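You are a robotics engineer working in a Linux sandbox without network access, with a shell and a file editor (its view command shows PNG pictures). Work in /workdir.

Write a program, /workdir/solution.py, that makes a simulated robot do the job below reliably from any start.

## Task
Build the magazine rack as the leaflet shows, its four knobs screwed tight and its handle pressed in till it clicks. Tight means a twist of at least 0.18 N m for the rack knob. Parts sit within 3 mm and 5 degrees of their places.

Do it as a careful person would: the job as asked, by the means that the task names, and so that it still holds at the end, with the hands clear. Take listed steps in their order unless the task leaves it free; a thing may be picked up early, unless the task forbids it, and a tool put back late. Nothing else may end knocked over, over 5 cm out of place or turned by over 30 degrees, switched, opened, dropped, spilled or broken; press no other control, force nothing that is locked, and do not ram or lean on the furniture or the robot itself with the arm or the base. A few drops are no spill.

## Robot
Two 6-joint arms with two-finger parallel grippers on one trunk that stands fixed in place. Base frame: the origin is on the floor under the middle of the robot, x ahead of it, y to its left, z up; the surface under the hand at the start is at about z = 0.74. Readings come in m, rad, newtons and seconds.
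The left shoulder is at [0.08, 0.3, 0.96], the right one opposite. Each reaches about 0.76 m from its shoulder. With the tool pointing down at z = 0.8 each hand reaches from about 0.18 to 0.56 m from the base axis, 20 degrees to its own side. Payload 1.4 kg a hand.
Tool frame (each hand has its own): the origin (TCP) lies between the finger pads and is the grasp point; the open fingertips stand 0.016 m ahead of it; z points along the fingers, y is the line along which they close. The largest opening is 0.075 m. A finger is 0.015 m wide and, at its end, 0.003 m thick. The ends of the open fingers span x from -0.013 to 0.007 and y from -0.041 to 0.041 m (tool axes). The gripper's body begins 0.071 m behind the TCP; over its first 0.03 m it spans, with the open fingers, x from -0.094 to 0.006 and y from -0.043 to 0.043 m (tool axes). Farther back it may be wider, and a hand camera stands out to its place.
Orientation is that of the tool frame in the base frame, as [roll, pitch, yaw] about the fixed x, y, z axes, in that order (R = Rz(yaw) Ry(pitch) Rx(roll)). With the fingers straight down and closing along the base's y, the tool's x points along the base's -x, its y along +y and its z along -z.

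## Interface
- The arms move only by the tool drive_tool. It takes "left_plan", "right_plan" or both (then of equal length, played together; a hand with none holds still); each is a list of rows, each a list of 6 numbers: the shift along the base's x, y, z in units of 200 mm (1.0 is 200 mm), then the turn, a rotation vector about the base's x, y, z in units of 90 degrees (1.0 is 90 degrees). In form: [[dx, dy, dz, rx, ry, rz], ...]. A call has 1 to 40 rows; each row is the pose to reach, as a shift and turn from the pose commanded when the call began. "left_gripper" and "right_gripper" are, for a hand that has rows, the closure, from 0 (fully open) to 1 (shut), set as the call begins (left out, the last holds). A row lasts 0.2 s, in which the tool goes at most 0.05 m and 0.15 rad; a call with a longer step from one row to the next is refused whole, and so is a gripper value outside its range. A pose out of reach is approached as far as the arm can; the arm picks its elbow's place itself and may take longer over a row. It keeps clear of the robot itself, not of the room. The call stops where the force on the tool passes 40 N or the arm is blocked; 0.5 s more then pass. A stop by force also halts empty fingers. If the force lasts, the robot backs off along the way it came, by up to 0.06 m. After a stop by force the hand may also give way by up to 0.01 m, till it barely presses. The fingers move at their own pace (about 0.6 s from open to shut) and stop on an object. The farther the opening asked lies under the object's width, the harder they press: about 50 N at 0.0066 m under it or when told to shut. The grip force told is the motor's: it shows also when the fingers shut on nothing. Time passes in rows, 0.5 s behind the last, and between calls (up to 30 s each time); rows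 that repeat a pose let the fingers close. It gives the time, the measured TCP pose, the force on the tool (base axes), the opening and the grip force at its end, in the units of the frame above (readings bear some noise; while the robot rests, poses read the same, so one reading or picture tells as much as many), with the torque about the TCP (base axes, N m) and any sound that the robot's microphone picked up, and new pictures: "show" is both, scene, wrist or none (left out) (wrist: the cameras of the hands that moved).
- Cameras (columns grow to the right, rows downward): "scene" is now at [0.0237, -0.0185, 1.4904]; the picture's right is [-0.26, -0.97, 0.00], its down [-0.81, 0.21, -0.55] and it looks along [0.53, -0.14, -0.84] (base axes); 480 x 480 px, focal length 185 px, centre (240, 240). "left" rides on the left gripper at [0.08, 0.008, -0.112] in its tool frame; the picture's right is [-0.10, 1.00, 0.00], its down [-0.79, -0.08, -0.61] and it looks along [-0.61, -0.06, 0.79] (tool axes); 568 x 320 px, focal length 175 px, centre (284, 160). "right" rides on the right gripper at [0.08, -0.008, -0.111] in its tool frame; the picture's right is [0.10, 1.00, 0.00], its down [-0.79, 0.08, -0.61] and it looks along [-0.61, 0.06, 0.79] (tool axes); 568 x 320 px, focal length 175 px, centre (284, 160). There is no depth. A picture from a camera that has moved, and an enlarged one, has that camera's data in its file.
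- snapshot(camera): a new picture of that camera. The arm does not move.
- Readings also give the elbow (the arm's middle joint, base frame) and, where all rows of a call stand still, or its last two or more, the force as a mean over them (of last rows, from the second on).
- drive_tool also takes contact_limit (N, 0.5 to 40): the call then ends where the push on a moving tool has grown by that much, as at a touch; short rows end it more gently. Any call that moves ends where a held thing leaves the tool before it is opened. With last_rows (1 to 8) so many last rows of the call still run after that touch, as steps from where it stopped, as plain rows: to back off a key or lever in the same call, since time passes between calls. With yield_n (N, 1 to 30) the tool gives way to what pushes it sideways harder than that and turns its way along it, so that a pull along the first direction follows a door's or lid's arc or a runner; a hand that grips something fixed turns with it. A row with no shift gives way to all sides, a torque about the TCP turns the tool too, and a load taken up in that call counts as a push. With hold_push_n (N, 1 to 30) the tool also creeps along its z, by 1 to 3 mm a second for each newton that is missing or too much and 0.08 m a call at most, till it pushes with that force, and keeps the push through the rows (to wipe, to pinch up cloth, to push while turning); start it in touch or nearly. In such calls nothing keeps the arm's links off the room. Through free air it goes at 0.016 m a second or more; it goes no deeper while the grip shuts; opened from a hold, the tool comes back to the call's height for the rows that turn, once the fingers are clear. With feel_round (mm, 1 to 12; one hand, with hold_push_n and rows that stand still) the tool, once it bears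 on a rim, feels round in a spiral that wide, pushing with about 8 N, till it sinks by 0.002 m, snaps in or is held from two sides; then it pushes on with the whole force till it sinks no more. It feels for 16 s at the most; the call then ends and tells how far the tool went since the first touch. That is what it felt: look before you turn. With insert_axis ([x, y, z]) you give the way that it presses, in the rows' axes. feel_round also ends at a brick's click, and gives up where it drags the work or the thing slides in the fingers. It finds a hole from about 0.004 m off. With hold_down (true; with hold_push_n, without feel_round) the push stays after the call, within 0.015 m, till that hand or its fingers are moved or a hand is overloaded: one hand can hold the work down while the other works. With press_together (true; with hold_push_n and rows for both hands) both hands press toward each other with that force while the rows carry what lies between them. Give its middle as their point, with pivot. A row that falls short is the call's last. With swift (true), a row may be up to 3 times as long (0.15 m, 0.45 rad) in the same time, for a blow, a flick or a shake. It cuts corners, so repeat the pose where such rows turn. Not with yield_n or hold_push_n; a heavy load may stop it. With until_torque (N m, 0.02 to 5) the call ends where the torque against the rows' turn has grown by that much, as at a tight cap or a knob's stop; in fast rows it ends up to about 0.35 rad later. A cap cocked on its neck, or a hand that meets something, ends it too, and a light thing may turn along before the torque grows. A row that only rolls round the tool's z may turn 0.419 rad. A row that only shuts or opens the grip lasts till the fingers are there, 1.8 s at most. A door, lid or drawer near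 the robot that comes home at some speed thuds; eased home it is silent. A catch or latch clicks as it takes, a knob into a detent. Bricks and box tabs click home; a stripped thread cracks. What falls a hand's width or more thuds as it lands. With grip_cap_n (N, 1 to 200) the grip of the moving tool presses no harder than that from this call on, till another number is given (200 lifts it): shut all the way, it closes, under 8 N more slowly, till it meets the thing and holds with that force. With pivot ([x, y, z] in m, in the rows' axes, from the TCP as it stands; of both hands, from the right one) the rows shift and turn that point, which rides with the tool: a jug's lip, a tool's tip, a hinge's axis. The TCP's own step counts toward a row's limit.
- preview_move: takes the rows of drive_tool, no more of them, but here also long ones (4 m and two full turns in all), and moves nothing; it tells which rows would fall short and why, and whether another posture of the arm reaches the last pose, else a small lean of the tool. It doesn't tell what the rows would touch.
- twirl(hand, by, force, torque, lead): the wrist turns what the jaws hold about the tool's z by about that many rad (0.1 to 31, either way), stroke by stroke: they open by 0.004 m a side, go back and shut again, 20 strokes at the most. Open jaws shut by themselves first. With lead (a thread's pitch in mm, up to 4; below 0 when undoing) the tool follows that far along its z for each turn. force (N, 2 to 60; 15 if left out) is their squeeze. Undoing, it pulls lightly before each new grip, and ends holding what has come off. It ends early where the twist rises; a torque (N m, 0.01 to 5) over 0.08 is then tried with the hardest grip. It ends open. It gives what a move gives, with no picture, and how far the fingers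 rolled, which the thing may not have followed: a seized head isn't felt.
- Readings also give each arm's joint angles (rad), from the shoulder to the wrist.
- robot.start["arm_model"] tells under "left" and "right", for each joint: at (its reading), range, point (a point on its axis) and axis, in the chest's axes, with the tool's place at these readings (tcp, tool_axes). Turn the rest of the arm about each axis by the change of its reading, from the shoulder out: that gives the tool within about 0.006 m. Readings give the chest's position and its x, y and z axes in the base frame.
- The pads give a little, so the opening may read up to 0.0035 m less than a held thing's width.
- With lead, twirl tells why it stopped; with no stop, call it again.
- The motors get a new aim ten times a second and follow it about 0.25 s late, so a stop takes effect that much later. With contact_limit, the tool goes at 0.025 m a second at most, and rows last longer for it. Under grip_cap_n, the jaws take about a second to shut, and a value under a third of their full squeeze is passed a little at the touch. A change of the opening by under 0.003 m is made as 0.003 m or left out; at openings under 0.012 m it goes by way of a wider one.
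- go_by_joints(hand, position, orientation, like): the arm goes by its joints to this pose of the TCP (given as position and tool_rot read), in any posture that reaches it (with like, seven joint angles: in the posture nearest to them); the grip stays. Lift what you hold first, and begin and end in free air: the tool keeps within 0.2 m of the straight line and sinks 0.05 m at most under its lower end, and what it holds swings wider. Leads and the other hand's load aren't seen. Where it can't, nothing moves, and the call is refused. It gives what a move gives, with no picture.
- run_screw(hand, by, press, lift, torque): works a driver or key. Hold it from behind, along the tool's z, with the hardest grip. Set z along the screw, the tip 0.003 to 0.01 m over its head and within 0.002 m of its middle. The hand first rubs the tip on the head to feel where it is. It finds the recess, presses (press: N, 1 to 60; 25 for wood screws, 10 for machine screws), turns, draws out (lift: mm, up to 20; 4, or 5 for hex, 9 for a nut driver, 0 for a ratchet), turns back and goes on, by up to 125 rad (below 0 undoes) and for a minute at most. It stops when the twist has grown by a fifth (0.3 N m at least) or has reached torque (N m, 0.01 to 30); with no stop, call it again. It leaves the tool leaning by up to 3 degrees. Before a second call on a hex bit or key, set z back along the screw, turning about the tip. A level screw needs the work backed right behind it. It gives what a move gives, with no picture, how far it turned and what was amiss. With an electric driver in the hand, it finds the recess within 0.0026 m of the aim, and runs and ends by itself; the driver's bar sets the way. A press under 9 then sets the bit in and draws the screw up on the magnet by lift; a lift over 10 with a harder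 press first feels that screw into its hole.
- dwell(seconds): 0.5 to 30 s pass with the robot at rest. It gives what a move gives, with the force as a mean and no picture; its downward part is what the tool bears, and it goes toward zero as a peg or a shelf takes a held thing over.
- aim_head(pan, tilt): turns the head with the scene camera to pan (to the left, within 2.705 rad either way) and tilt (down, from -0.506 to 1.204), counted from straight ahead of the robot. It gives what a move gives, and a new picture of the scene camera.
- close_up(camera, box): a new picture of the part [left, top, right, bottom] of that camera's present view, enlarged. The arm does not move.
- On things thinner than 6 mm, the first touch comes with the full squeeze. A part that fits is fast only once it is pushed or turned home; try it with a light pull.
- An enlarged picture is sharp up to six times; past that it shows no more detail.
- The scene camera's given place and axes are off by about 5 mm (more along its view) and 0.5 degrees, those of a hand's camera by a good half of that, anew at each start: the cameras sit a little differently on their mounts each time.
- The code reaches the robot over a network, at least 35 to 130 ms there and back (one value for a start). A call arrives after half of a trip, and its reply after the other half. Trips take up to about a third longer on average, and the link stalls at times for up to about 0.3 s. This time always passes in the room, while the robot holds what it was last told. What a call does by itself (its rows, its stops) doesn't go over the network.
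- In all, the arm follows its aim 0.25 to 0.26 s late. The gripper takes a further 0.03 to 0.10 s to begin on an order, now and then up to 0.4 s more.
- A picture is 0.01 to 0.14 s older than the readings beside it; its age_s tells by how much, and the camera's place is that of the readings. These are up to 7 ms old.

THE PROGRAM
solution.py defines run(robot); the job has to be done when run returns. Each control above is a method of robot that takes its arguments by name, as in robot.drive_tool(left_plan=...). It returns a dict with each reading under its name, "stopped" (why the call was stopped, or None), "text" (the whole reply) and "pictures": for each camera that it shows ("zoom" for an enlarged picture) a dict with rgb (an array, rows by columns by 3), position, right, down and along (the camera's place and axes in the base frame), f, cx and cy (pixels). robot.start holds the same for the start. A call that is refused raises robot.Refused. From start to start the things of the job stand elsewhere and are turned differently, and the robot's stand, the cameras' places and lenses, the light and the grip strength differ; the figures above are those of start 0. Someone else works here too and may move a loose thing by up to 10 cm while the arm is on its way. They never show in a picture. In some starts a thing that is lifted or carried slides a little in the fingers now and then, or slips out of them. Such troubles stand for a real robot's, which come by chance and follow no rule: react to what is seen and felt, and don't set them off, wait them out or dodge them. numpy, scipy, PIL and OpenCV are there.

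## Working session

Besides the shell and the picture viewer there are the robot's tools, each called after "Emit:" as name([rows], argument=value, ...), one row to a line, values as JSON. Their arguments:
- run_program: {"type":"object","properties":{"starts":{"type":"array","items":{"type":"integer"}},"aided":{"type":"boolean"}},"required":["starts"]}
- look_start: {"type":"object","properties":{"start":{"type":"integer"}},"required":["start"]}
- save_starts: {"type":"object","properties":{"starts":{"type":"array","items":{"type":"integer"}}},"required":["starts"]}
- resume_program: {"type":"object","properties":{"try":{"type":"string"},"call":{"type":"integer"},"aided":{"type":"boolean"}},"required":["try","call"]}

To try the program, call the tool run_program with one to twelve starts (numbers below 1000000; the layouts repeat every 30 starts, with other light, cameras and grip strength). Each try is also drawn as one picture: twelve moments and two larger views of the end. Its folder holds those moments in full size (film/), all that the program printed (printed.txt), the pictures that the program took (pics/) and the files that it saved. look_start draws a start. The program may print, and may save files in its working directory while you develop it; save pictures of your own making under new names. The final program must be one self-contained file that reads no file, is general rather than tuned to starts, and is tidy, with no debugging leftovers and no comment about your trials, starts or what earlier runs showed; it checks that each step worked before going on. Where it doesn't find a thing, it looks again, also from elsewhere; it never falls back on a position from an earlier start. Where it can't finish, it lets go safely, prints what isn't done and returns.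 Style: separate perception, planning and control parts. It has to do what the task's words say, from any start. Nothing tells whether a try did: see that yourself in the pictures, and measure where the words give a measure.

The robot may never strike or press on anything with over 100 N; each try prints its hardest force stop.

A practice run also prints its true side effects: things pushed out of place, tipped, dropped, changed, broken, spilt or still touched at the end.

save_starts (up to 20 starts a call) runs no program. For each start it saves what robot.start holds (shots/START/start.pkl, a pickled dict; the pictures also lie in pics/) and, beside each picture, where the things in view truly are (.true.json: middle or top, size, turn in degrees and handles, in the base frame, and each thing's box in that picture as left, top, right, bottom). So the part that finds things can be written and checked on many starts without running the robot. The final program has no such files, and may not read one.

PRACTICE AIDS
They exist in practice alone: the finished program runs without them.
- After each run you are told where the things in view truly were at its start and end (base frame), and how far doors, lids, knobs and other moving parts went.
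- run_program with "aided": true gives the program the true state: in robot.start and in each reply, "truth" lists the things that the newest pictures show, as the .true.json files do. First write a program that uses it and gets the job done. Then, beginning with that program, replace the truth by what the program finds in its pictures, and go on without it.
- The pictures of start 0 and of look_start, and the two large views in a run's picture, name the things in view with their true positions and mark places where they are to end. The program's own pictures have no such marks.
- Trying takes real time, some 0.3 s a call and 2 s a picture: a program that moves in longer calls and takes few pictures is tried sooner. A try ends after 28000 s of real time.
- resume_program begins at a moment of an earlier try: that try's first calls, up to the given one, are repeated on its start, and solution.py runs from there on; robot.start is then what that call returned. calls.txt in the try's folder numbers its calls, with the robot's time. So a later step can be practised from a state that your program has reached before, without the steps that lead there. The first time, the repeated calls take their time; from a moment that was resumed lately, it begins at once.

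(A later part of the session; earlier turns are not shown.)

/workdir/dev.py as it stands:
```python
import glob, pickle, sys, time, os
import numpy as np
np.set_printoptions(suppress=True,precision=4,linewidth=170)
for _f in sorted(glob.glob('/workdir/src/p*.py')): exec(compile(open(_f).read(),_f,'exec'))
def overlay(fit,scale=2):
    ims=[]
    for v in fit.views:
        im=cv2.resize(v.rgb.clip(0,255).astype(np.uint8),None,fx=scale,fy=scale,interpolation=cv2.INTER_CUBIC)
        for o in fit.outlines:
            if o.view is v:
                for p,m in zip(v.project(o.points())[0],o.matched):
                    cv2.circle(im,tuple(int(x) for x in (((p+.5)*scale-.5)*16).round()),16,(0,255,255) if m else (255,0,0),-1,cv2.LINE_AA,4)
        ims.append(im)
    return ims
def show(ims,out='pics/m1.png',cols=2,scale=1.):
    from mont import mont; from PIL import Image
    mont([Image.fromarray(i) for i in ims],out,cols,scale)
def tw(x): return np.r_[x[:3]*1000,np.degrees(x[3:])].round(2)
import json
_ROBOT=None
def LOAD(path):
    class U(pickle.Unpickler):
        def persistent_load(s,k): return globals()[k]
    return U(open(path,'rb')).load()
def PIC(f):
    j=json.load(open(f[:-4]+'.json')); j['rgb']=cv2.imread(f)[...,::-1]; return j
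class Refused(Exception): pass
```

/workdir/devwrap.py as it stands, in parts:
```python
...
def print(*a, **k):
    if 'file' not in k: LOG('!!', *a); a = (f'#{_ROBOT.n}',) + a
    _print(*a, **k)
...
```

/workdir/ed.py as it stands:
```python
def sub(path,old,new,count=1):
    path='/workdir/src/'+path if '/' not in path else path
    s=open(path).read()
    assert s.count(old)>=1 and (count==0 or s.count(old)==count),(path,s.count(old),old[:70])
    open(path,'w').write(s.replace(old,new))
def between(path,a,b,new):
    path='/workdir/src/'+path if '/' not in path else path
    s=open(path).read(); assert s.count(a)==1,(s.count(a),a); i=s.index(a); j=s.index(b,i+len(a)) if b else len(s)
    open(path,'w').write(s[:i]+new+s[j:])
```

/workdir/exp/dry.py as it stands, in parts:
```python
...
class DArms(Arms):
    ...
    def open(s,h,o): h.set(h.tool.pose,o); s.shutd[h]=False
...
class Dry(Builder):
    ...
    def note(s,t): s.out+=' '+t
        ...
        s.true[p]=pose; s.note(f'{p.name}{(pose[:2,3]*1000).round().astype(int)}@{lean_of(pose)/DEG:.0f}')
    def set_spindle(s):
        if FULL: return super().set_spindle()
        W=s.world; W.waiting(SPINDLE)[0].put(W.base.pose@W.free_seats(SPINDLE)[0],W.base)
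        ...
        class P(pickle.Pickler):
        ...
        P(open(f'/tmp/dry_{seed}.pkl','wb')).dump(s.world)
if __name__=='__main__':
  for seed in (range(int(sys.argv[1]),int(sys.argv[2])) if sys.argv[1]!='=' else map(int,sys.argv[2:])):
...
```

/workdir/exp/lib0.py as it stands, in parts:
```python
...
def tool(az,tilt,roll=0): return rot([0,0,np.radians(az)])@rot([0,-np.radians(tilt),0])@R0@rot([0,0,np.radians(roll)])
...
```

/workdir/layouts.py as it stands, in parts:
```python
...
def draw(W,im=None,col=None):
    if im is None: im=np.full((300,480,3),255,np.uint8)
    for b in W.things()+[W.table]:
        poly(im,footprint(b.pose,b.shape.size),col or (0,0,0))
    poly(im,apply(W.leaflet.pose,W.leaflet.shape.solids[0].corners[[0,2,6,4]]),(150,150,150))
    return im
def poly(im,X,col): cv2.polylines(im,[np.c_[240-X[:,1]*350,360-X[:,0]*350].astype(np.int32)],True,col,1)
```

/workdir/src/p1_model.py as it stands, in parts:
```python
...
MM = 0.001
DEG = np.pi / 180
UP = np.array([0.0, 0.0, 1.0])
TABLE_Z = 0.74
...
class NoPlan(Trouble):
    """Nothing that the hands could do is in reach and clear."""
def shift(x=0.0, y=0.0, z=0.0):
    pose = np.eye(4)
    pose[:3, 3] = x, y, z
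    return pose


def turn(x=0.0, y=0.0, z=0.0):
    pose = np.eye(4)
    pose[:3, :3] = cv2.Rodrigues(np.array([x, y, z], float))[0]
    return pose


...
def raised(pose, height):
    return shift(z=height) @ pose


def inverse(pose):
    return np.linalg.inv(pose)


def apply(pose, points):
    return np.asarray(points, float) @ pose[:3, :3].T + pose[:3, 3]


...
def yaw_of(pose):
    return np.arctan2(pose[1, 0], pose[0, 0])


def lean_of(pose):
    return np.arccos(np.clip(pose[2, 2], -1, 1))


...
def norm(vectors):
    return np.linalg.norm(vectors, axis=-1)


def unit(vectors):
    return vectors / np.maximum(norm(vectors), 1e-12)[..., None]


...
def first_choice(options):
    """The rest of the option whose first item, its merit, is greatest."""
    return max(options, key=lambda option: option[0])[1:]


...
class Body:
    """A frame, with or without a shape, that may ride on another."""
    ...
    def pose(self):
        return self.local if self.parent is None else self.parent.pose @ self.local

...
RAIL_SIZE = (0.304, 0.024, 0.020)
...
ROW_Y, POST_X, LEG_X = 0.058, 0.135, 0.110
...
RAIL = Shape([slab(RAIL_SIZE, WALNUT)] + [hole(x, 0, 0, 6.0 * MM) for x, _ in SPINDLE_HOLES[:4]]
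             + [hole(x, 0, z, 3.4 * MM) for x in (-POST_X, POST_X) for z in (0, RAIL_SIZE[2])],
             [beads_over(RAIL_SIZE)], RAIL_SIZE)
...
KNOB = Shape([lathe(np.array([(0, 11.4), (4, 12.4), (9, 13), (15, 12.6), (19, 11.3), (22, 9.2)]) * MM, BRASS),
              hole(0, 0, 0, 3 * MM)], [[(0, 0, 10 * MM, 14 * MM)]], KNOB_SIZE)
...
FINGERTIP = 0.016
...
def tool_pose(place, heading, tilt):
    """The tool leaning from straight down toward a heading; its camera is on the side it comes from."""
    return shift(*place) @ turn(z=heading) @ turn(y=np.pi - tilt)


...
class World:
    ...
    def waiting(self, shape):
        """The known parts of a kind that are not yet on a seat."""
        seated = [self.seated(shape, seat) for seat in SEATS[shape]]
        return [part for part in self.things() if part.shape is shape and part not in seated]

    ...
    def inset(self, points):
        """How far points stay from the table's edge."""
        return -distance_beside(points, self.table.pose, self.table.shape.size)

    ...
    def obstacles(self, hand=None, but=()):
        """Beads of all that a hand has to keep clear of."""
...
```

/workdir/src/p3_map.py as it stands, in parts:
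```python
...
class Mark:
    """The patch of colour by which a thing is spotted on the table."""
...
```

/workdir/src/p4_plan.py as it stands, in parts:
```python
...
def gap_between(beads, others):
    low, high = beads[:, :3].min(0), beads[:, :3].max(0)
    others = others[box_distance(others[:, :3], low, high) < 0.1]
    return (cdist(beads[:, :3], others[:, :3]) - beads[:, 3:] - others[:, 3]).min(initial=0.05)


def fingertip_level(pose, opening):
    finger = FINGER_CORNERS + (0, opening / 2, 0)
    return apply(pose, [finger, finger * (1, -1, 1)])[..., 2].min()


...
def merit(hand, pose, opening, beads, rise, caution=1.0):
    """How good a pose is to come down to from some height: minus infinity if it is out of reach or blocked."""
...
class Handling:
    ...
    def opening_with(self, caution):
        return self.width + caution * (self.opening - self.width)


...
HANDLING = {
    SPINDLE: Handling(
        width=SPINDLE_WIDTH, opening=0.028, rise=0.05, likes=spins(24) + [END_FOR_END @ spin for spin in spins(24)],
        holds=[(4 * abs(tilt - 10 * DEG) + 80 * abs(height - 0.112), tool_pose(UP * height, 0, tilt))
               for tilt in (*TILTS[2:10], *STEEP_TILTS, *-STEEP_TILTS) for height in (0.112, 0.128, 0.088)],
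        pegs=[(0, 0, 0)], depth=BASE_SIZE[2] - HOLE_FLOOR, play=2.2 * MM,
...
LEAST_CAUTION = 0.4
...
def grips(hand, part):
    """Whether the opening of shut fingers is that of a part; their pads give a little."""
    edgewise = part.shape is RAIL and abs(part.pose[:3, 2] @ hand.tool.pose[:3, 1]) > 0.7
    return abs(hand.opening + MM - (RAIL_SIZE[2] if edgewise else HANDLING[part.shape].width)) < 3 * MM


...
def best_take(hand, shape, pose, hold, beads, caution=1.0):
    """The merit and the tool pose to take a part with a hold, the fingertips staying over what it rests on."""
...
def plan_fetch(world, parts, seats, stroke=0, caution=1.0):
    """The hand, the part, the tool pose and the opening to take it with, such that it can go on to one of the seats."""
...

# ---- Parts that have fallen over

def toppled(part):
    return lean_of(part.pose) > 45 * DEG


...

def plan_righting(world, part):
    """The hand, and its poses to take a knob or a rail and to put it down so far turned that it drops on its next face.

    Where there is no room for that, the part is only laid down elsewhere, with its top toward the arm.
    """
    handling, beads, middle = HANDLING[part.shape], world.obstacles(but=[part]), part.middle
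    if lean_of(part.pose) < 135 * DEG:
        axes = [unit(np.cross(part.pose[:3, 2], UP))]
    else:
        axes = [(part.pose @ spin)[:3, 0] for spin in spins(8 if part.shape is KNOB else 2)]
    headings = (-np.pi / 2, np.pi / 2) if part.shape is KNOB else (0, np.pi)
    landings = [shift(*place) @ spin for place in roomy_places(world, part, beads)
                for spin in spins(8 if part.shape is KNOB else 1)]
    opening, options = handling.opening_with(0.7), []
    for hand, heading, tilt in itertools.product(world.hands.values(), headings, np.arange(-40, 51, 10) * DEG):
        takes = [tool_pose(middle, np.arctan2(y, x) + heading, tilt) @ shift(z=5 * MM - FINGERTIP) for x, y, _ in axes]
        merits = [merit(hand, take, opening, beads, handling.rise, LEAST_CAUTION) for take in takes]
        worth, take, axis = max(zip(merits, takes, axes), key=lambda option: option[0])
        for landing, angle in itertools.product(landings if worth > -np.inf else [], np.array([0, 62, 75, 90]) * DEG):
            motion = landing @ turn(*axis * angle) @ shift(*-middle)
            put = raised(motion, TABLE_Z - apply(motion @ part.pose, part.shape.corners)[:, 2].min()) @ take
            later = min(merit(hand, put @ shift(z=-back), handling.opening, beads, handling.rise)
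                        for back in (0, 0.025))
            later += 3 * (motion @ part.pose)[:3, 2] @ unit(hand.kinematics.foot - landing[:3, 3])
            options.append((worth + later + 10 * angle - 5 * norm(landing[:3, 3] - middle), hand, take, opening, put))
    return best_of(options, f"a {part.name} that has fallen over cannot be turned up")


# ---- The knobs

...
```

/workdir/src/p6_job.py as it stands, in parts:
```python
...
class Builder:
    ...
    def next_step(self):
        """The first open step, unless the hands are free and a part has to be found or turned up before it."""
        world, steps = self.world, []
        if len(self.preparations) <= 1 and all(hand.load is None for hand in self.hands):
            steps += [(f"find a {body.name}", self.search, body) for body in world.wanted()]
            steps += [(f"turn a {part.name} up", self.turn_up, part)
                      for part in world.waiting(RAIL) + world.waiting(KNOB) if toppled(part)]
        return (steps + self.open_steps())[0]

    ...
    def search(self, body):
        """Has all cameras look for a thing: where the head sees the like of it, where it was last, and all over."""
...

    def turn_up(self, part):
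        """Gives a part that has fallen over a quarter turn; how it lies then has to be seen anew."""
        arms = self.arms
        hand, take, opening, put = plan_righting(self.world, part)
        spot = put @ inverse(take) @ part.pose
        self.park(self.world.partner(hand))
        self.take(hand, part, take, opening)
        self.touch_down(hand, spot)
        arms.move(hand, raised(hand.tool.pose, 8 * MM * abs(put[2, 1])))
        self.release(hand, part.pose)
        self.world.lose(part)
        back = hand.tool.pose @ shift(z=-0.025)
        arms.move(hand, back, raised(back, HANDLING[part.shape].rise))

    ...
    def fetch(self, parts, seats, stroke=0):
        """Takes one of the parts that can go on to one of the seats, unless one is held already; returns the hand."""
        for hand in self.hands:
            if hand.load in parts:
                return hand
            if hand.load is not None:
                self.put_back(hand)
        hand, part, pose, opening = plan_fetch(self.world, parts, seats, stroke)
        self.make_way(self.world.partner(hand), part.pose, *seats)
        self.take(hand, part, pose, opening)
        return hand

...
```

```bash
cd /workdir && cat src/p2_fit.py
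```

```text
# =============================================================================
# PERCEPTION
# =============================================================================

# Colours as log(R/G), log(B/G) and log(G), less those of the table top, scaled by their usual spread.
COLOUR_SCALE = np.array([1 / 0.05, 1 / 0.08, 1 / 0.4], np.float32)
COLOURS = COLOUR_SCALE * np.array([
    (0.00, 0.00, 0.0),  # GREEN
    (0.42, -0.02, -0.4),  # WALNUT
    (0.31, -0.12, 0.3),  # BEECH
    (0.31, -0.55, -0.1),  # BRASS
    (0.04, 0.22, -0.15),  # BLUE
    (0.15, 0.17, -0.6),  # BLACK
    (0.53, -0.12, -1.7),  # HOLE
    (0.15, 0.17, 0.5),  # WHITE
    (0.15, 0.17, 0.0),  # UNKNOWN
], np.float32)


def colour_features(rgb):
    logs = np.log(rgb + np.float32(6))
    return np.stack([logs[..., 0] - logs[..., 1], logs[..., 2] - logs[..., 1], logs[..., 1]], -1) * COLOUR_SCALE


def table_colour(rgb, usual=None):
    """The commonest green of a picture, or the usual one if it has hardly any."""
    features = colour_features(rgb[::4, ::4]).reshape(-1, 3)
    if usual is not None and (norm(features[:, :2] - usual[:2]) < 1.2).mean() < 0.05:
        return usual
    red, blue = (features[:, :2] / COLOUR_SCALE[:2]).T
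    greenness = np.minimum(-red, -blue)
    greens = features[greenness >= min(0.65 * np.percentile(greenness, 97), greenness.max())]
    return np.median(greens, 0)


def pick(image, pixels):
    """The image at an array (n, m, 2) of fractional pixels."""
    return cv2.remap(image, pixels.astype(np.float32), None, cv2.INTER_LINEAR, borderMode=cv2.BORDER_REPLICATE)


def camera_pose(picture):
    """Where the robot believes the camera of a picture to be."""
    u, _, vt = np.linalg.svd(np.array([picture["right"], picture["down"], picture["along"]]).T)
    pose = shift(*picture["position"])
    pose[:3, :3] = u @ vt
    return pose


class View:
    """A picture and the camera frame that took it."""

    def __init__(self, picture, camera, usual_balance=None):
        self.camera = camera
        self.rgb = cv2.GaussianBlur(np.asarray(picture["rgb"], np.float32), (0, 0), 0.7)
        self.reading, self.focal = camera_pose(picture), picture["f"]
        self.centre = np.array([picture["cx"], picture["cy"]]) - 0.5
        self.size = np.array(self.rgb.shape[1::-1])
        self.balance = table_colour(self.rgb, usual_balance)

    def features(self, rgb):
        return colour_features(rgb) - self.balance

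    def project(self, points):
        """Pixels and depths of points in the base frame."""
        local = apply(inverse(self.camera.pose), points)
        return local[..., :2] / np.maximum(local[..., 2:], 1e-3) * self.focal + self.centre, local[..., 2]

    def rays(self, pixels):
        """Base frame directions of unit depth through pixels."""
        return np.c_[(pixels - self.centre) / self.focal, np.ones(len(pixels))] @ self.camera.pose[:3, :3].T

    def shows(self, pixels, border=4):
        return ((pixels > border) & (pixels < self.size - 1 - border)).all(-1)

    def flow(self, points):
        """Pixels moved for each metre that points move: (n, 2, 3)."""
        pixels, depth = self.project(points)
        axes = self.camera.pose[:3, :3].T
        return (self.focal * axes[:2] - (pixels - self.centre)[:, :, None] * axes[2]) / depth[:, None, None]

    def cast(self, pixels, bodies):
        """The depth and material that the model puts at each pixel."""
        depth, material = np.full(len(pixels), np.inf), np.full(len(pixels), UNKNOWN)
        rays = np.c_[(pixels - self.centre) / self.focal, np.ones(len(pixels))]
        for body in bodies:
            seen_from = inverse(body.pose) @ self.camera.pose
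            eye, axes = seen_from[:3, 3], seen_from[:3, :3]
            for solid in body.shape.solids:
                corners = (solid.corners - eye) @ axes
                flat = corners[:, :2] / np.maximum(corners[:, 2:], 1e-6)
                near = np.flatnonzero(((rays[:, :2] >= flat.min(0)) & (rays[:, :2] <= flat.max(0))).all(1)
                                      | (corners[:, 2].min() < 0 < corners[:, 2].max()))
                if len(near):
                    hit = solid.depths(eye, rays[near] @ axes.T)
                    first = hit < depth[near]
                    depth[near[first]], material[near[first]] = hit[first], solid.material
        return depth, material


class Outline:
    """Points along the edges that some bodies should show in a view, with the colour step across each."""

    SPACING = 5.0

    def __init__(self, view, bodies, scenery):
        self.view, self.bodies = view, bodies
        rows = [np.zeros((0, 8))]
        for number, body in enumerate(bodies):
            pose = body.pose
            eye = apply(inverse(pose), view.camera.place)
            for solid in body.shape.solids:
                local, steps = solid.outline(eye)
                inward = unit(solid.middle - local) * 1e-4
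                (pixels, ahead, inside), depth = view.project(apply(pose, [local, local + steps, local + inward]))
                length = norm(ahead - pixels) * (view.shows(pixels) & (depth[0] > 0.03))
                spacing = np.clip(length.sum() / 24, self.SPACING / 2.5, 2 * self.SPACING)
                chosen = np.diff(np.r_[0, np.cumsum(length) // spacing]) > 0
                normal = unit(ahead - pixels)[:, ::-1] * (1, -1)
                normal *= np.sign(((pixels - inside) * normal).sum(1))[:, None]
                rows.append(np.c_[local, normal, depth[0], np.tile((number, solid.material), (len(local), 1))][chosen])
        rows = np.vstack(rows)
        self.local, self.normal, self.owner = rows[:, :3], rows[:, 3:5], rows[:, 6].astype(int)
        depth, own = rows[:, 5], rows[:, 7].astype(int)
        pixels = view.project(self.points())[0]
        found, material = view.cast(np.vstack([pixels - self.normal, pixels + 2.5 * self.normal]), scenery)
        (inner_depth, outer_depth), (inner, outer) = np.split(found, 2), np.split(material, 2)
        slack = 3 * MM + 8 * depth / view.focal
        keep = (inner == own) & (outer != own) & (np.minimum(inner_depth, outer_depth) > depth - slack)
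        self.local, self.normal, self.owner = self.local[keep], self.normal[keep], self.owner[keep]
        self.inner, self.outer = own[keep], outer[keep]
        self.errors = np.full(len(self.owner), np.inf)

    @property
    def matched(self):
        return self.errors < 1.5

    def points(self):
        points = np.zeros_like(self.local)
        for number, body in enumerate(self.bodies):
            points[self.owner == number] = apply(body.pose, self.local[self.owner == number])
        return points

    def motion(self, freedoms):
        """Pixels of the points, and their motion (n, 2, k) for each free parameter."""
        points = self.points()
        flow, columns = self.view.flow(points), []
        for frame, spread in freedoms.items():
            sign = np.array([int(body.rides_on(frame)) - self.view.camera.rides_on(frame) for body in self.bodies])
            axes = frame.pose[:3, :3]
            twist = np.concatenate([flow @ axes, np.cross((points - frame.place)[:, None], flow) @ axes], 2)
            columns.append(twist @ spread * sign[self.owner, None, None])
        return self.view.project(points)[0], np.concatenate(columns, 2)

    def contrast(self, inside, outside, chosen=slice(None)):
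        """Colour steps (trials, n, 3) as a share of the expected ones; before an unknown ground any step counts."""
        own = COLOURS[self.inner[chosen]]
        step = own - COLOURS[self.outer[chosen]]
        known = np.einsum("tnc,nc->tn", inside - outside, step / (step ** 2).sum(1, keepdims=True))
        return np.where(self.outer[chosen] == UNKNOWN, (norm(outside - own) - norm(inside - own)) / 3, known)

    def agreement(self, features, pixels, reach, chosen):
        """How well each trial set of pixels (trials, n, 2) lies on the expected edges."""
        offset = self.normal[chosen] * reach
        shares = self.contrast(pick(features, pixels - offset), pick(features, pixels + offset), chosen)
        return np.clip(shares, -0.3, 0.8).sum(1)

    def search(self, pixels, reach):
        """The distance along each normal to the picture's edge, and whether there is one."""
        ticks = np.arange(-2 * np.ceil(reach) - 7, 2 * np.ceil(reach) + 8) / 2
        rgb = pick(self.view.rgb, pixels[:, None] + self.normal[:, None] * ticks[:, None])
        features = self.view.features(rgb).transpose(1, 0, 2)
        hue_error = norm(features[:-8, :, :2] - COLOURS[self.inner, :2])
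        plausible = hue_error < np.select([self.inner == HOLE, self.inner == BRASS], [11.0, 7.0], 3.5)
        score = (self.contrast(features[:-8], features[8:]) * plausible).T
        ticks, rows = ticks[4:-4], np.arange(len(pixels))
        slope = norm(rgb[:, 2:-6] - rgb[:, 6:-2])
        best = (np.minimum(score, 1.2) * np.sqrt(slope) * np.exp(-0.3 * (ticks / reach) ** 2)).argmax(1)
        peak = (slope * (abs(np.arange(len(ticks)) - best[:, None]) <= 2)).argmax(1).clip(1, len(ticks) - 2)
        before, at, after = (slope[rows, peak + k] for k in (-1, 0, 1))
        offset = ticks[peak] + 0.25 * np.clip((before - after) / np.minimum(before - 2 * at + after, -1e-6), -2, 2)
        return offset, (score[rows, best] > 0.3) & (at > 3) & (abs(offset) <= reach)


def freedom(shifts=0.0, turns=0.0):
    """How far a frame may be off, as standard deviations along and about its own axes."""
    spread = np.diag(np.r_[np.broadcast_to(shifts, 3), np.broadcast_to(turns, 3)])
    return spread[:, spread.any(0)]


def carried_over(spread, pose):
    """The spread of a frame, as that of another which has the given pose in it."""
    axes = pose[:3, :3].T
    return np.vstack([axes @ (spread[:3] + np.cross(spread[3:].T, pose[:3, 3]).T), axes @ spread[3:]])


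def sliding(body, shifts, turns):
    """The freedom of a body to slide and spin on a level surface."""
    return carried_over(freedom((shifts, shifts, 0), (0, 0, turns)), shift(*-body.place) @ body.pose)


class Fit:
    """Moves the free frames, each within its spread, till the outlines of the bodies lie on the pictures' edges."""

    EDGE_NOISE = 1.0

    def __init__(self, views, bodies, scenery, freedoms):
        self.views, self.bodies, self.scenery, self.freedoms = views, bodies, scenery, freedoms
        self.origins = {frame: frame.local for frame in freedoms}
        ends = np.cumsum([spread.shape[1] for spread in freedoms.values()])
        self.slots = {frame: slice(end - freedoms[frame].shape[1], end) for frame, end in zip(freedoms, ends)}
        self.values, self.covariance = np.zeros(ends[-1]), np.eye(ends[-1])
        self.random = np.random.default_rng(0)
        self._trace()
        for frame in freedoms:
            self._seek(frame)
        for reaches in ((5, 4), (3, 2.5, 2, 2)):
            self._trace()
            for reach in reaches:
                self._refine(reach)

    def _trace(self):
        outlines = [Outline(view, self.bodies, self.scenery) for view in self.views]
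        self.outlines = [outline for outline in outlines if len(outline.owner)]

    def _set(self, values):
        self.values = values
        for frame, spread in self.freedoms.items():
            frame.local = self.origins[frame] @ from_twist(spread @ values[self.slots[frame]])

    def _seek(self, frame):
        """Random search for one frame, from blurred pictures to sharp ones."""
        later = list(self.freedoms)[list(self.freedoms).index(frame) + 1:]
        parts = []
        for outline in self.outlines:
            pixels, motion = outline.motion({frame: self.freedoms[frame]})
            chosen = np.flatnonzero(motion.any((1, 2)))
            if len(chosen) > 5 and not any(outline.view.camera.rides_on(other) for other in later):
                chosen = chosen[::len(chosen) // 200 + 1]
                parts.append((outline, chosen, pixels[chosen], motion[chosen], outline.view.features(outline.view.rgb)))
        count = self.freedoms[frame].shape[1]
        mean, scatter = np.zeros(count), 1.3 * np.eye(count)
        for _ in range(9 if parts else 0):
            trials = mean + self.random.normal(size=(400, count)) @ scatter.T
            scores, widest = -0.5 * (trials ** 2).sum(1), 0
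            for outline, chosen, pixels, motion, features in parts:
                spread = np.sqrt(((motion @ scatter) ** 2).sum((1, 2)).mean() / 2)
                blur, widest = np.clip(0.4 * spread, 1, 8), max(widest, spread)
                moved = pixels + (motion @ trials.T).transpose(2, 0, 1)
                scores += outline.agreement(cv2.GaussianBlur(features, (0, 0), blur), moved, 1 + blur, chosen)
            best = trials[np.argsort(-scores)[:30]]
            mean = best[:15].mean(0)
            scatter = np.linalg.cholesky((best - mean).T @ (best - mean) / len(best) + 0.05 * scatter @ scatter.T)
            if widest < 2.5:
                break
        values = self.values.copy()
        values[self.slots[frame]] = mean
        self._set(values)

    def _refine(self, reach):
        """One robust least squares step toward the edges within reach."""
        slopes, offsets = [np.zeros((0, len(self.values)))], [np.zeros(0)]
        for outline in self.outlines:
            pixels, motion = outline.motion(self.freedoms)
            offset, found = outline.search(pixels, reach)
            outline.errors = np.where(found, abs(offset), np.inf)
            slopes.append(np.einsum("nc,nck->nk", outline.normal, motion)[found])
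            offsets.append(offset[found])
        slopes, offsets, step = np.vstack(slopes), np.concatenate(offsets), np.zeros(len(self.values))
        for scale in (reach, reach / 2, reach / 3, reach / 4):
            weighted = slopes.T / (1 + ((offsets - slopes @ step) / scale) ** 2) / self.EDGE_NOISE ** 2
            self.covariance = np.linalg.inv(weighted @ slopes + np.eye(len(step)))
            step = self.covariance @ (weighted @ offsets - self.values)
        self._set(self.values + step)

    def undo(self):
        self._set(np.zeros_like(self.values))

    def result(self, frame):
        """The twist by which a frame was moved, and its covariance."""
        spread, slot = self.freedoms[frame], self.slots[frame]
        return spread @ self.values[slot], spread @ self.covariance[slot, slot] @ spread.T

    def counts(self, bodies=None, view=None):
        """How many outline points were found in the pictures, and how many were expected."""
        numbers = [k for k, body in enumerate(self.bodies) if bodies is None or body in bodies]
        marks = [o.matched[np.isin(o.owner, numbers)] for o in self.outlines if view in (None, o.view)]
        return sum(int(m.sum()) for m in marks), sum(len(m) for m in marks)

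    def share(self, bodies=None, view=None):
        found, expected = self.counts(bodies, view)
        return found / max(expected, 12)

    def firmness(self, body):
        """The share of a body's outline that was found, counting the edges across whichever of its axes fares worst."""
        found, expected = np.full(3, 1.0), np.full(3, 2.0)
        for outline in self.outlines:
            normals = unit(np.einsum("nc,nck->nk", outline.normal, outline.view.flow(outline.points())))
            across = (normals @ body.pose[:3, :3]) ** 2 * (outline.owner == self.bodies.index(body))[:, None]
            found, expected = found + across[outline.matched].sum(0), expected + across.sum(0)
        return (found / expected).min()

    def confirms(self, body, share):
        return self.share([b for b in self.bodies if b.rides_on(body)]) >= share and self.firmness(body) >= 0.6 * share

    def score(self):
        """For comparing fits to the same pictures: each outline point counts for or against, by how well it lies."""
        return sum((np.exp(-outline.errors ** 2 / 2) - 0.4).sum() for outline in self.outlines)

    def misses(self, bodies):
        """Whether some bodies ought to show and do not."""
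        found, expected = self.counts(bodies)
        return found < 0.25 * expected - 3
```

```bash
cd /workdir && cat /tmp/d1.txt /tmp/d2.txt | cut -c1-400
```

```text
3 99s  knob[ 344 -165]@0 knob[327  93]@0 [base: slip] knob[335 233]@0
4 81s  knob[ 367 -503]@0
5 71s  knob[374 -99]@0 knob[ 340 -169]@0 knob[ 300 -253]@0 knob[ 345 -184]@0 [kn: slip]
6 69s  knob[ 509 -266]@0 [base: slip] rail[ 507 -231]@0
Traceback (most recent call last):
  File "/workdir/exp/dry.py", line 73, in <module>
    b.build(); print(seed,f'{time.time()-t:.0f}s',b.out,flush=True)
    ~~~~~~~^^
  File "/workdir/src/p6_job.py", line 55, in build
    step(*arguments)
    ~~~~^^^^^^^^^^^^
  File "/workdir/src/p6_job.py", line 133, in search
    likely = [site[:2, 3] for site in eyes.spot(body, eyes.scene)[:1]]
                                      ~~~~~~~~~^^^^^^^^^^^^^^^^^^
  File "/workdir/exp/dry.py", line 36, in spot
    def spot(s,p,c): return [shift(*apply(s.b.true[p],UP*.01))]
                                          ~~~~~~~~^^^
KeyError: <dev.Body object at 0x7fe42cc400c0>
Traceback (most recent call last):
  File "/workdir/exp/dry.py", line 73, in <module>
    b.build(); print(seed,f'{time.time()-t:.0f}s',b.out,flush=True)
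    ~~~~~~~^^
  File "/workdir/src/p6_job.py", line 55, in build
    step(*arguments)
    ~~~~^^^^^^^^^^^^
  File "/workdir/src/p6_job.py", line 133, in search
    likely = [site[:2, 3] for site in eyes.spot(body, eyes.scene)[:1]]
                                      ~~~~~~~~~^^^^^^^^^^^^^^^^^^
  File "/workdir/exp/dry.py", line 36, in spot
    def spot(s,p,c): return [shift(*apply(s.b.true[p],UP*.01))]
                                          ~~~~~~~~^^^
KeyError: <dev.Body object at 0x7fd2d8c0d400>
```

```bash
cd /workdir && sed -i 's/    b.build(); print(seed/    try: b.build()\n    except Exception as e: b.note("!!CRASH "+repr(e))\n    print(seed/' exp/dry.py && (./py exp/dry.py = 7 & ./py exp/dry.py = 35; wait)
```

```text
7 21s  knob[ 327 -258]@90 [base: slip] !!CRASH KeyError(<dev.Body object at 0x7f48f0e0d5c0>)
35 34s  knob[665 -98]@0 rail[ 511 -139]@90 [set a rail: slip] !!CRASH KeyError(<dev.Body object at 0x7f67a000d400>)
```

```bash
cd /workdir && cat > /tmp/e.py <<'EOF'
import sys; sys.path.insert(0,'/workdir')
from ed import *
sub('/workdir/exp/dry.py',"    def set_spindle(s):","""    def turn_up(s,p):
        super().turn_up(p); P=p.pose; A=P[:3,:3].T
        ups=np.vstack([A,-A]) if p.shape is RAIL else np.array([A[2],-A[2],unit(UP-A[2]*A[2,2])])
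        u=ups[ups[:,2].argmax()]; m=p.middle; P=shift(*m)@turn(*unit(np.cross(u,UP))*np.arccos(min(u[2],1)))@shift(*-m)@P
        s.true[p]=raised(P,TABLE_Z-apply(P,p.shape.corners)[:,2].min()); s.note(f'^{lean_of(P)/DEG:.0f}')
    def set_spindle(s):""")
EOF
./py /tmp/e.py; (./py exp/dry.py 7 37 > /tmp/d1.txt 2>&1 & ./py exp/dry.py 37 67 > /tmp/d2.txt 2>&1; wait)
```

```text
Still running in the background as job /tmp/bash_jobs.1000/ddef96ec0dd3 (pid 9278).
```

```bash
sleep 570; cat /tmp/d1.txt /tmp/d2.txt | wc -l
```

```text
42
```

```bash
sleep 560; cat > /workdir/ds.sh <<'EOF'
cat "$@" | wc -l; cat "$@" | sed -E 's/\[[a-z ]*: slip\]/S/g' | grep -E '\[[a-z]|!!|<|\^' | cut -c1-330
EOF
sh /workdir/ds.sh /tmp/d1.txt /tmp/d2.txt
```

```text
56
7 78s  knob[ 327 -258]@90 S ^0 knob[ 263 -274]@0
11 56s  knob[ 326 -106]@0 knob[ 350 -117]@0 knob[ 458 -128]@90 S [turn a knob up: a knob that has fallen over cannot be turned up] [turn a knob up: a knob that has fallen over cannot be turned up] [turn a knob up: a knob that has fallen over cannot be turned up] !!GAVE UP
12 67s  knob[413 217]@0 rail[474 -22]@0 S [set a rail: no rail can be brought to its place] [set a rail: no rail can be brought to its place] [set a rail: no rail can be brought to its place] !!GAVE UP
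14 40s  rail[ 447 -329]@0 knob[ 334 -178]@90 S [turn a knob up: a knob that has fallen over cannot be turned up] [turn a knob up: a knob that has fallen over cannot be turned up] [turn a knob up: a knob that has fallen over cannot be turned up] !!GAVE UP
15 58s  knob[ 336 -242]@0 rail[ 480 -441]@0 knob[338 234]@90 S ^0 knob[345 346]@0
18 105s  knob[339 178]@0 knob[332 502]@0 knob[ 352 -291]@90 S ^0 knob[ 391 -355]@0
20 70s  knob[ 335 -529]@90 S ^0 knob[ 651 -234]@0 rail[ 443 -287]@0 rail[ 414 -366]@0
24 137s  knob[ 351 -540]@0 knob[320 253]@90 S ^90 ^0 knob[ 319 -210]@0
27 84s  knob[ 339 -472]@90 S ^90 ^90 ^0 knob[459 398]@0
30 127s  knob[428 167]@90 S ^0 knob[396 209]@0
35 44s  knob[665 -98]@0 rail[ 511 -139]@90 S ^0 [set a rail: no rail can be brought to its place] [set a rail: no rail can be brought to its place] [set a rail: no rail can be brought to its place] !!GAVE UP
37 70s  knob[ 399 -446]@90 S ^90 ^0 knob[464 193]@0
38 65s  knob[287 413]@0 knob[297 474]@0 knob[445  89]@90 S ^0
43 94s  knob[308 217]@90 S ^0 knob[ 374 -518]@0 rail[ 538 -175]@0 knob[ 434 -452]@0
44 73s  knob[539 -24]@0 knob[429 535]@0 rail[ 581 -153]@0 knob[524 -49]@0 S [kn: no knob can be brought to its place] [kn: no knob can be brought to its place] [kn: no knob can be brought to its place] !!GAVE UP
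46 117s  rail[ 407 -164]@90 S ^90 ^90 ^90 ^90 ^90 ^90 ^90 ^90 ^90 ^90 ^90 ^90 ^90 ^90 ^90 ^90 ^90 ^90 ^90 ^90 ^90 ^90 ^90 ^90 ^90 ^90 ^90 ^90 ^90 ^90 ^90 ^90 ^90 ^90 !!GAVE UP
48 272s  knob[308 -50]@90 S ^90 ^90 ^90 ^90 ^90 ^90 ^90 ^90 ^90 ^90 ^90 ^90 ^90 ^90 ^90 ^90 ^90 ^90 ^90 ^90 ^90 ^90 ^90 ^90 ^90 ^90 ^90 ^90 ^90 ^90 ^90 ^90 ^90 ^90 ^90 ^90 ^90 ^90 ^90 !!GAVE UP
50 105s  knob[ 357 -354]@90 S ^0 knob[ 282 -200]@0 rail[ 470 -175]@0
51 70s  knob[ 390 -506]@0 knob[287 137]@90 S [turn a knob up: a knob that has fallen over cannot be turned up] [turn a knob up: a knob that has fallen over cannot be turned up] [turn a knob up: a knob that has fallen over cannot be turned up] !!GAVE UP
54 131s  knob[382 392]@90 S ^90 ^0 knob[ 413 -126]@0 knob[377 103]@0 knob[379 484]@0
61 59s  rail[ 555 -203]@0 rail[ 547 -229]@0 rail[497  -2]@0 S rail[ 589 -246]@0 [set a rail: no rail can be brought to its place] [set a rail: no rail can be brought to its place] [set a rail: no rail can be brought to its place] !!GAVE UP
62 85s  knob[367 534]@0 rail[ 494 -257]@180 S ^90 ^0 knob[413 501]@0
```

```bash
cd /workdir && cat > exp/dl.py <<'EOF'
import sys; sys.path.insert(0,"exp"); from layouts import *
import dev
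def load(n):
    class U(pickle.Unpickler):
        def persistent_load(s,k): return vars(dev)[k]
    return U(open(f'/tmp/dry_{n}.pkl','rb')).load()
if __name__=='__main__':
    ims=[]
    for n in sys.argv[1:]:
        W=load(n); im=draw(W); cv2.putText(im,n,(5,20),0,.7,(255,0,0))
        for p in W.knobs+W.rails:
            if toppled(p): poly(im,apply(p.pose,[(0,0,0),(0,0,.04)]),(255,0,0))
        ims.append(im)
    show(ims,cols=3)
EOF
./py exp/dl.py 11 12 14 35 44 46 48 51 61
```

```text
(no output)
```

View /workdir/pics/m1.png

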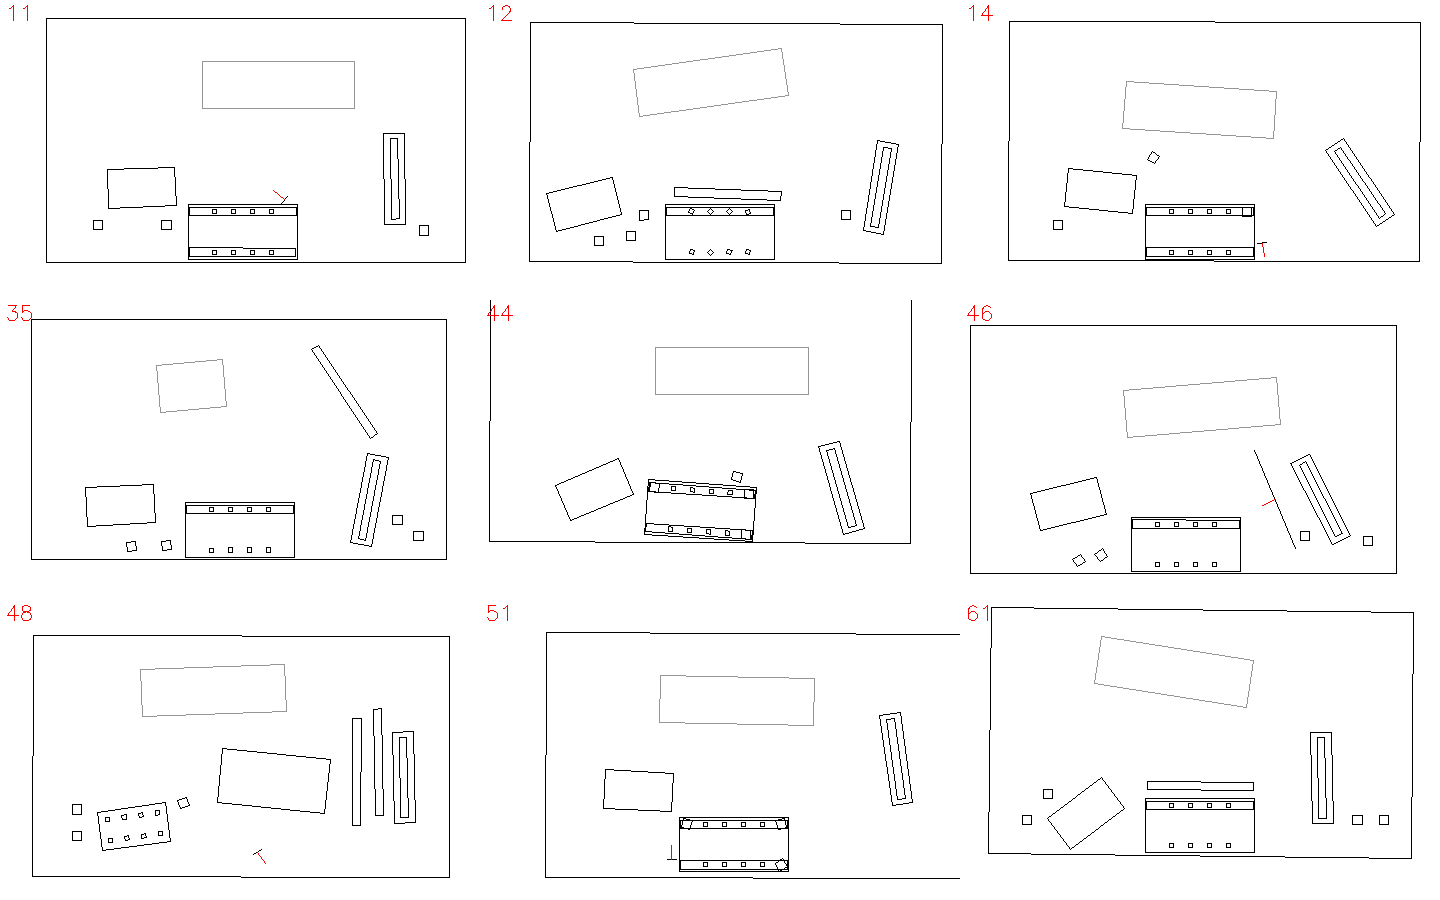

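```bash
cd /workdir && sh ds.sh /tmp/d1.txt /tmp/d2.txt | grep -c '!!'; cat > /tmp/t.py <<'EOF'
import sys; sys.path.insert(0,"/workdir/exp"); from dl import *
for n in (11,14,44,51,12,61):
    W=load(n); ps=W.waiting(RAIL) or [k for k in W.waiting(KNOB) if toppled(k)] or W.waiting(KNOB); p=ps[0]; beads=W.obstacles(but=[p]); H=HANDLING[p.shape]; O=[]; t=time.time()
    for h in W.hands.values():
        for x,hd in ([(0,a) for a in range(0,360,15)] if p.shape is KNOB else itertools.product((0,-.09,.09,-.135,.135),(yaw_of(p.pose)/DEG,yaw_of(p.pose)/DEG+180))):
            for tilt,roll in itertools.product(range(-40,51,10),(0,-15,15,-30,30)):
                q=tool_pose(p.middle+x*p.pose[:3,0],hd*DEG,0)@turn(x=roll*DEG)@turn(y=-tilt*DEG); op=H.opening_with(.7)
                q=raised(q,TABLE_Z+.003-fingertip_level(q,op))
                m=merit(h,q,op,beads,H.rise,.4)
                if m>-np.inf: O.append((round(m,1),h.side[0],x,round(hd),tilt,roll))
    print(n,p.name,round(np.arctan2(*p.pose[1::-1,2])/DEG),len(O),[max([o for o in O if abs(o[-1])==r],default=None) for r in (0,15,30)],round(time.time()-t))
EOF
./py /tmp/t.py | sed 's/np.float64//g'
```

```text
9
11 knob 51 8 [None, None, ((3.1), 'r', 0, 15, 10, -30)] 3
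14 knob -171 95 [((2.5), 'r', 0, 270, -40, 0), ((3.1), 'r', 0, 270, -10, 15), ((3.3), 'r', 0, 60, 40, -30)] 4
44 knob 0 2 [None, None, ((2.5), 'r', 0, 30, 20, -30)] 3
51 knob 2 60 [((2.0), 'l', 0, 90, -40, 0), ((2.7), 'l', 0, 90, -10, -15), ((3.1), 'r', 0, 75, 10, 30)] 5
12 rail 0 33 [((2.0), 'r', -0.135, 268, -10, 0), ((3.2), 'l', 0.135, 268, 40, 15), ((0.9), 'r', 0, 268, -30, 30)] 2
61 rail 0 35 [None, ((3.2), 'l', 0.135, 90, -20, -15), None] 1
```

```bash
cd /workdir && cp -r src bak/08 && cat > /tmp/e.py <<'EOF'
import sys; sys.path.insert(0,'/workdir')
from ed import *
between('p4_plan.py','# ---- Parts that have fallen over','# ---- The knobs','''# ---- Knobs and rails that have fallen

def toppled(part):
    return lean_of(part.pose) > 45 * DEG


def cramped(world, part):
    """Whether neither hand can take a part with any of its usual holds."""
    beads = world.obstacles(but=[part])
    return all(best_take(hand, part.shape, part.pose, hold, beads, LEAST_CAUTION)[0] == -np.inf
               for _, hold in HANDLING[part.shape].holds for hand in world.hands.values())


def roomy_motions(world, part, beads):
    """Some level motions that bring a part to a place nearby where it is in easy reach and has room round it."""
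    feet = [hand.kinematics.foot[:2] for hand in world.hands.values()]
    tall, middle = beads[beads[:, 2] > TABLE_Z + 0.05, :2], part.middle

    def flaw(motion):
        place, moved = apply(motion, middle), part.beads(motion @ part.pose)
        room = min(gap_between(moved, beads), world.inset(moved[:, :3]).min() - 0.03)
        room += 0.2 * min(norm(tall - place[:2]).min(), 0.16)
        return 0.05 * norm(place - middle) + 1.5 * (cdist([place[:2]], feet).min() - 0.34) ** 2 - room

    steps = np.arange(-0.3, 0.31, 0.05)
    places = [(*(middle[:2] + step), TABLE_Z + Mark.LEVEL) for step in itertools.product(steps, steps)]
    return sorted((shift(*place) @ spin @ shift(*-middle) for place in places for spin in spins(8)), key=flaw)[:64]


def layings(hand, part, take, motions, beads):
    """The options to take a part with a tool pose and, after one of the motions, to put it on the table."""
    handling, opening = HANDLING[part.shape], HANDLING[part.shape].opening_with(0.7)
    worth = merit(hand, take, opening, beads, handling.rise, LEAST_CAUTION)
    for motion in motions if worth > -np.inf else []:
        motion = raised(motion, TABLE_Z - apply(motion @ part.pose, part.shape.corners)[:, 2].min())
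        put, room = motion @ take, gap_between(part.beads(motion @ part.pose), beads)
        later = min(merit(hand, put @ shift(z=-back), handling.opening, beads, handling.rise) for back in (0, 0.025))
        if later > -np.inf and room > 0.012:
            stretch = norm((put[:3, 3] - hand.kinematics.foot)[:2])
            yield worth + later + 40 * room - 20 * max(stretch - 0.4, 0), hand, take, opening, put


def rightings(world, part, beads):
    """The options to put a part down so far turned that it drops on its next face."""
    middle, motions = part.middle, roomy_motions(world, part, beads)
    if lean_of(part.pose) < 135 * DEG:
        axes = [unit(np.cross(part.pose[:3, 2], UP))]
    else:
        axes = [(part.pose @ spin)[:3, 0] for spin in spins(6 if part.shape is KNOB else 2)]
    headings = (-np.pi / 2, np.pi / 2) if part.shape is KNOB else (0, np.pi)
    for axis, angle in itertools.product(axes, np.array([62, 75, 90]) * DEG):
        turned = [motion @ shift(*middle) @ turn(*axis * angle) @ shift(*-middle) for motion in motions]
        for hand, heading, tilt in itertools.product(world.hands.values(), headings, np.arange(-40, 51, 10) * DEG):
            take = tool_pose(middle, np.arctan2(axis[1], axis[0]) + heading, tilt) @ shift(z=5 * MM - FINGERTIP)
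            yield from ((worth + 10 * angle, *rest) for worth, *rest in layings(hand, part, take, turned, beads))


def freeings(world, part, beads):
    """The options to take a part in whatever way there is room for and to put it down as it lies, the best first."""
    handling, motions, options = HANDLING[part.shape], roomy_motions(world, part, beads), []
    ends, count = ((0,), 24) if part.shape is KNOB else ((0, -0.07, 0.07, -POST_X, POST_X), 2)
    for hand, x, roll in itertools.product(world.hands.values(), ends, np.arange(-30, 31, 15) * DEG):
        place = part.middle + x * part.pose[:3, 0]
        takes = [tool_pose(place, yaw_of(part.pose), 0) @ spin @ turn(x=roll) @ turn(y=-tilt)
                 for spin in spins(count) for tilt in np.arange(-40, 51, 10) * DEG]
        takes = [raised(take, place[2] - 9 * MM - fingertip_level(take, handling.opening)) for take in takes]
        take = max(takes, key=lambda pose: merit(hand, pose, handling.opening_with(0.7), beads, handling.rise, LEAST_CAUTION))
        cost = 20 * abs(x) + 6 * abs(roll)
        options += [(worth - cost, *rest) for worth, *rest in layings(hand, part, take, motions, beads)]
    return sorted(options, key=lambda option: -option[0])


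def plan_relaying(world, part):
    """The hand, its pose and opening to take a part, and its pose to put it down turned up or at least nearer to that."""
    beads = world.obstacles(but=[part])
    options = list(rightings(world, part, beads)) if toppled(part) else []
    if options:
        return first_choice(options)
    for _, hand, take, opening, put in freeings(world, part, beads)[:40]:
        laid = Body(part.name, part.shape, put @ inverse(take) @ part.pose)
        if not toppled(laid) or any(rightings(world, laid, beads)):
            return hand, take, opening, put
    raise NoPlan(f"a {part.name} lies where it cannot be taken as it should")


''')
sub('p4_plan.py',"""    edgewise = part.shape is RAIL and abs(part.pose[:3, 2] @ hand.tool.pose[:3, 1]) > 0.7
    return abs(hand.opening + MM - (RAIL_SIZE[2] if edgewise else HANDLING[part.shape].width)) < 3 * MM
""","""    width = HANDLING[part.shape].width
    askew = abs(part.pose[:3, 2] @ hand.tool.pose[:3, 1]) > 0.3
    return (min(part.shape.size[2], width) if askew else width) - 4 * MM < hand.opening < width + 2 * MM
""")
sub('p6_job.py','''    def turn_up(self, part):
        """Gives a part that has fallen over a quarter turn; how it lies then has to be seen anew."""
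''','''    def lay_anew(self, part):
        """Gives a fallen part a quarter turn or more room; how it lies then has to be seen anew."""
''')
sub('p6_job.py','plan_righting(','plan_relaying(')
sub('p6_job.py','self.turn_up, part','self.lay_anew, part')
sub('p6_job.py',"""        hand, part, pose, opening = plan_fetch(self.world, parts, seats, stroke)
""","""        if parts and parts[0].shape in (RAIL, KNOB) and all(cramped(self.world, part) for part in parts):
            self.lay_anew(parts[0])
            self.search(parts[0])
        hand, part, pose, opening = plan_fetch(self.world, parts, seats, stroke)
""")
sub('/workdir/exp/dry.py','turn_up','lay_anew',2)
sub('/workdir/exp/k2.py','turn_up','lay_anew',0)
EOF
./py /tmp/e.py; sh ds.sh /tmp/d1.txt /tmp/d2.txt | grep '!!' | cut -c1-4 | tr '\n' ' '; (./py exp/dry.py = 11 12 14 35 > /tmp/d3.txt 2>&1 & ./py exp/dry.py = 44 46 48 51 61 > /tmp/d4.txt 2>&1; wait); cat /tmp/d3.txt /tmp/d4.txt | cut -c1-300
```

```text
11 5 12 6 14 4 35 4 44 7 46 1 48 2 51 7 61 5 63 1 
Still running in the background as job /tmp/bash_jobs.1000/673205364379 (pid 9717).
```

```bash
cd /workdir; sleep 200; grep '^63' /tmp/d2.txt | cut -c1-200; cat /tmp/d3.txt /tmp/d4.txt | cut -c1-300
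```

```text
63 118s  rail[ 540 -317]@90 [set a rail: slip] ^90 ^90 ^90 ^90 ^90 ^90 ^90 ^90 ^90 ^90 ^90 ^90 ^90 ^90 ^90 ^90 ^90 ^90 ^90 ^90 ^90 ^90 ^90 ^90 ^90 ^90 ^90 ^90 ^90 ^90 ^90 ^90 ^90 ^90 !!GAVE UP
11 165s  knob[ 326 -106]@0 knob[ 350 -117]@0 knob[ 458 -128]@90 [kn: slip] ^90 ^0 knob[ 406 -583]@0
12 188s  knob[413 217]@0 rail[474 -22]@0 [set a rail: slip] ^0 knob[412 213]@0
14 86s  rail[ 447 -329]@0 knob[ 334 -178]@90 [kn: slip] ^90 ^0 knob[502 149]@0 knob[532  88]@0
35 100s  knob[665 -98]@0 rail[ 511 -139]@90 [set a rail: slip] ^90 ^0
44 147s  knob[539 -24]@0 knob[429 535]@0 rail[ 581 -153]@0 knob[524 -49]@0 [kn: slip] ^0
46 430s  rail[ 407 -164]@90 [set a rail: slip] [turn a rail up: a rail lies where it cannot be taken as it should] [turn a rail up: a rail lies where it cannot be taken as it should] [turn a rail up: a rail lies where it cannot be taken as it should] !!GAVE UP
48 153s  knob[308 -50]@90 [base: slip] ^90 ^0 knob[ 355 -287]@0 knob[ 303 -275]@0 knob[289 424]@0
```

```bash
cd /workdir; cat /tmp/d4.txt | tail -2 | cut -c1-200; cat > /tmp/t.py <<'EOF'
import sys; sys.path.insert(0,"/workdir/exp"); from dl import *
for n in map(int,sys.argv[1:]):
    W=load(n); p=[k for k in W.waiting(RAIL) if toppled(k)][0]; beads=W.obstacles(but=[p]); t=time.time()
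    M=roomy_motions(W,p,beads); print(p.middle,p.pose[:3,0],p.pose[:3,2],time.time()-t,len(list(rightings(W,p,beads))))
    print([(*(apply(m,p.middle)[:2]*100).round().astype(int).tolist(),round(yaw_of(m)/DEG)) for m in M][::3])
    rm=dev.roomy_motions
    dev.roomy_motions=lambda *a:[shift(x,y,.752)@s@shift(*-p.middle) for x in np.arange(.35,.7,.05) for y in np.arange(-.55,.55,.05) for s in spins(8) if W.inset(p.beads(shift(x,y,.752)@s@shift(*-p.middle)@p.pose)[:,:3]).min()>.01 and gap_between(p.beads(shift(x,y,.752)@s@shift(*-p.middle)@p.pose),beads)>.015]
    O=sorted(rightings(W,p,beads),key=lambda o:-o[0]); dev.roomy_motions=rm
    print(len(O),[(round(float(o[0]),1),o[1].side[0],*(o[4][:2,3]*100).round().astype(int).tolist(),round(yaw_of(o[4])/DEG)) for o in O[:40:4]])
EOF
(./py /tmp/t.py 46 & ./py /tmp/t.py 63; wait)
```

```text
48 153s  knob[308 -50]@90 [base: slip] ^90 ^0 knob[ 355 -287]@0 knob[ 303 -275]@0 knob[289 424]@0
51 80s  knob[ 390 -506]@0 knob[287 137]@90 [kn: slip] ^90 ^0
[ 0.4035 -0.1552  0.752 ] [0.9192 0.3937 0.    ] [-0.3937  0.9192 -0.    ] 0.7895908355712891 0
[(45, -16, 0), (45, -21, 0), (45, -16, 45), (45, -11, 45), (50, -6, -135), (50, -21, 135), (50, -16, -135), (40, -21, 180), (40, -21, 135), (50, 9, -90), (50, 9, 90), (50, -21, 0), (40, -26, 135), (55, -41, 180), (35, -26, -135), (35, -26, 90), (35, -26, -90), (50, 9, -135), (40, -21, 45), (45, -26, -90), (40, -31, 90), (40, -31, 0)]
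0 []
[ 0.5376 -0.3072  0.752 ] [ 0.9725  0.2329 -0.    ] [-0.2329  0.9725 -0.    ] 0.8155438899993896 0
[(49, -31, 180), (54, -21, 45), (49, -21, 45), (54, -16, 45), (44, -26, -135), (54, -31, 135), (54, -31, 0), (59, -21, 90), (54, -16, -90), (54, -26, -45), (44, -26, -45), (44, -31, 90), (49, -26, 45), (54, -11, 90), (44, -31, -135), (49, -31, 135), (49, -31, -90), (49, -31, -135), (49, -26, 90), (54, -26, 90), (59, -31, 180), (44, -36, -45)]
22 [(17.9, 'r', 64, -25, 95), (17.4, 'r', 64, -25, 86), (17.1, 'r', 59, -16, 140), (16.7, 'r', 64, -30, 86), (16.3, 'r', 64, -30, 76), (15.1, 'r', 64, -11, 148)]
```

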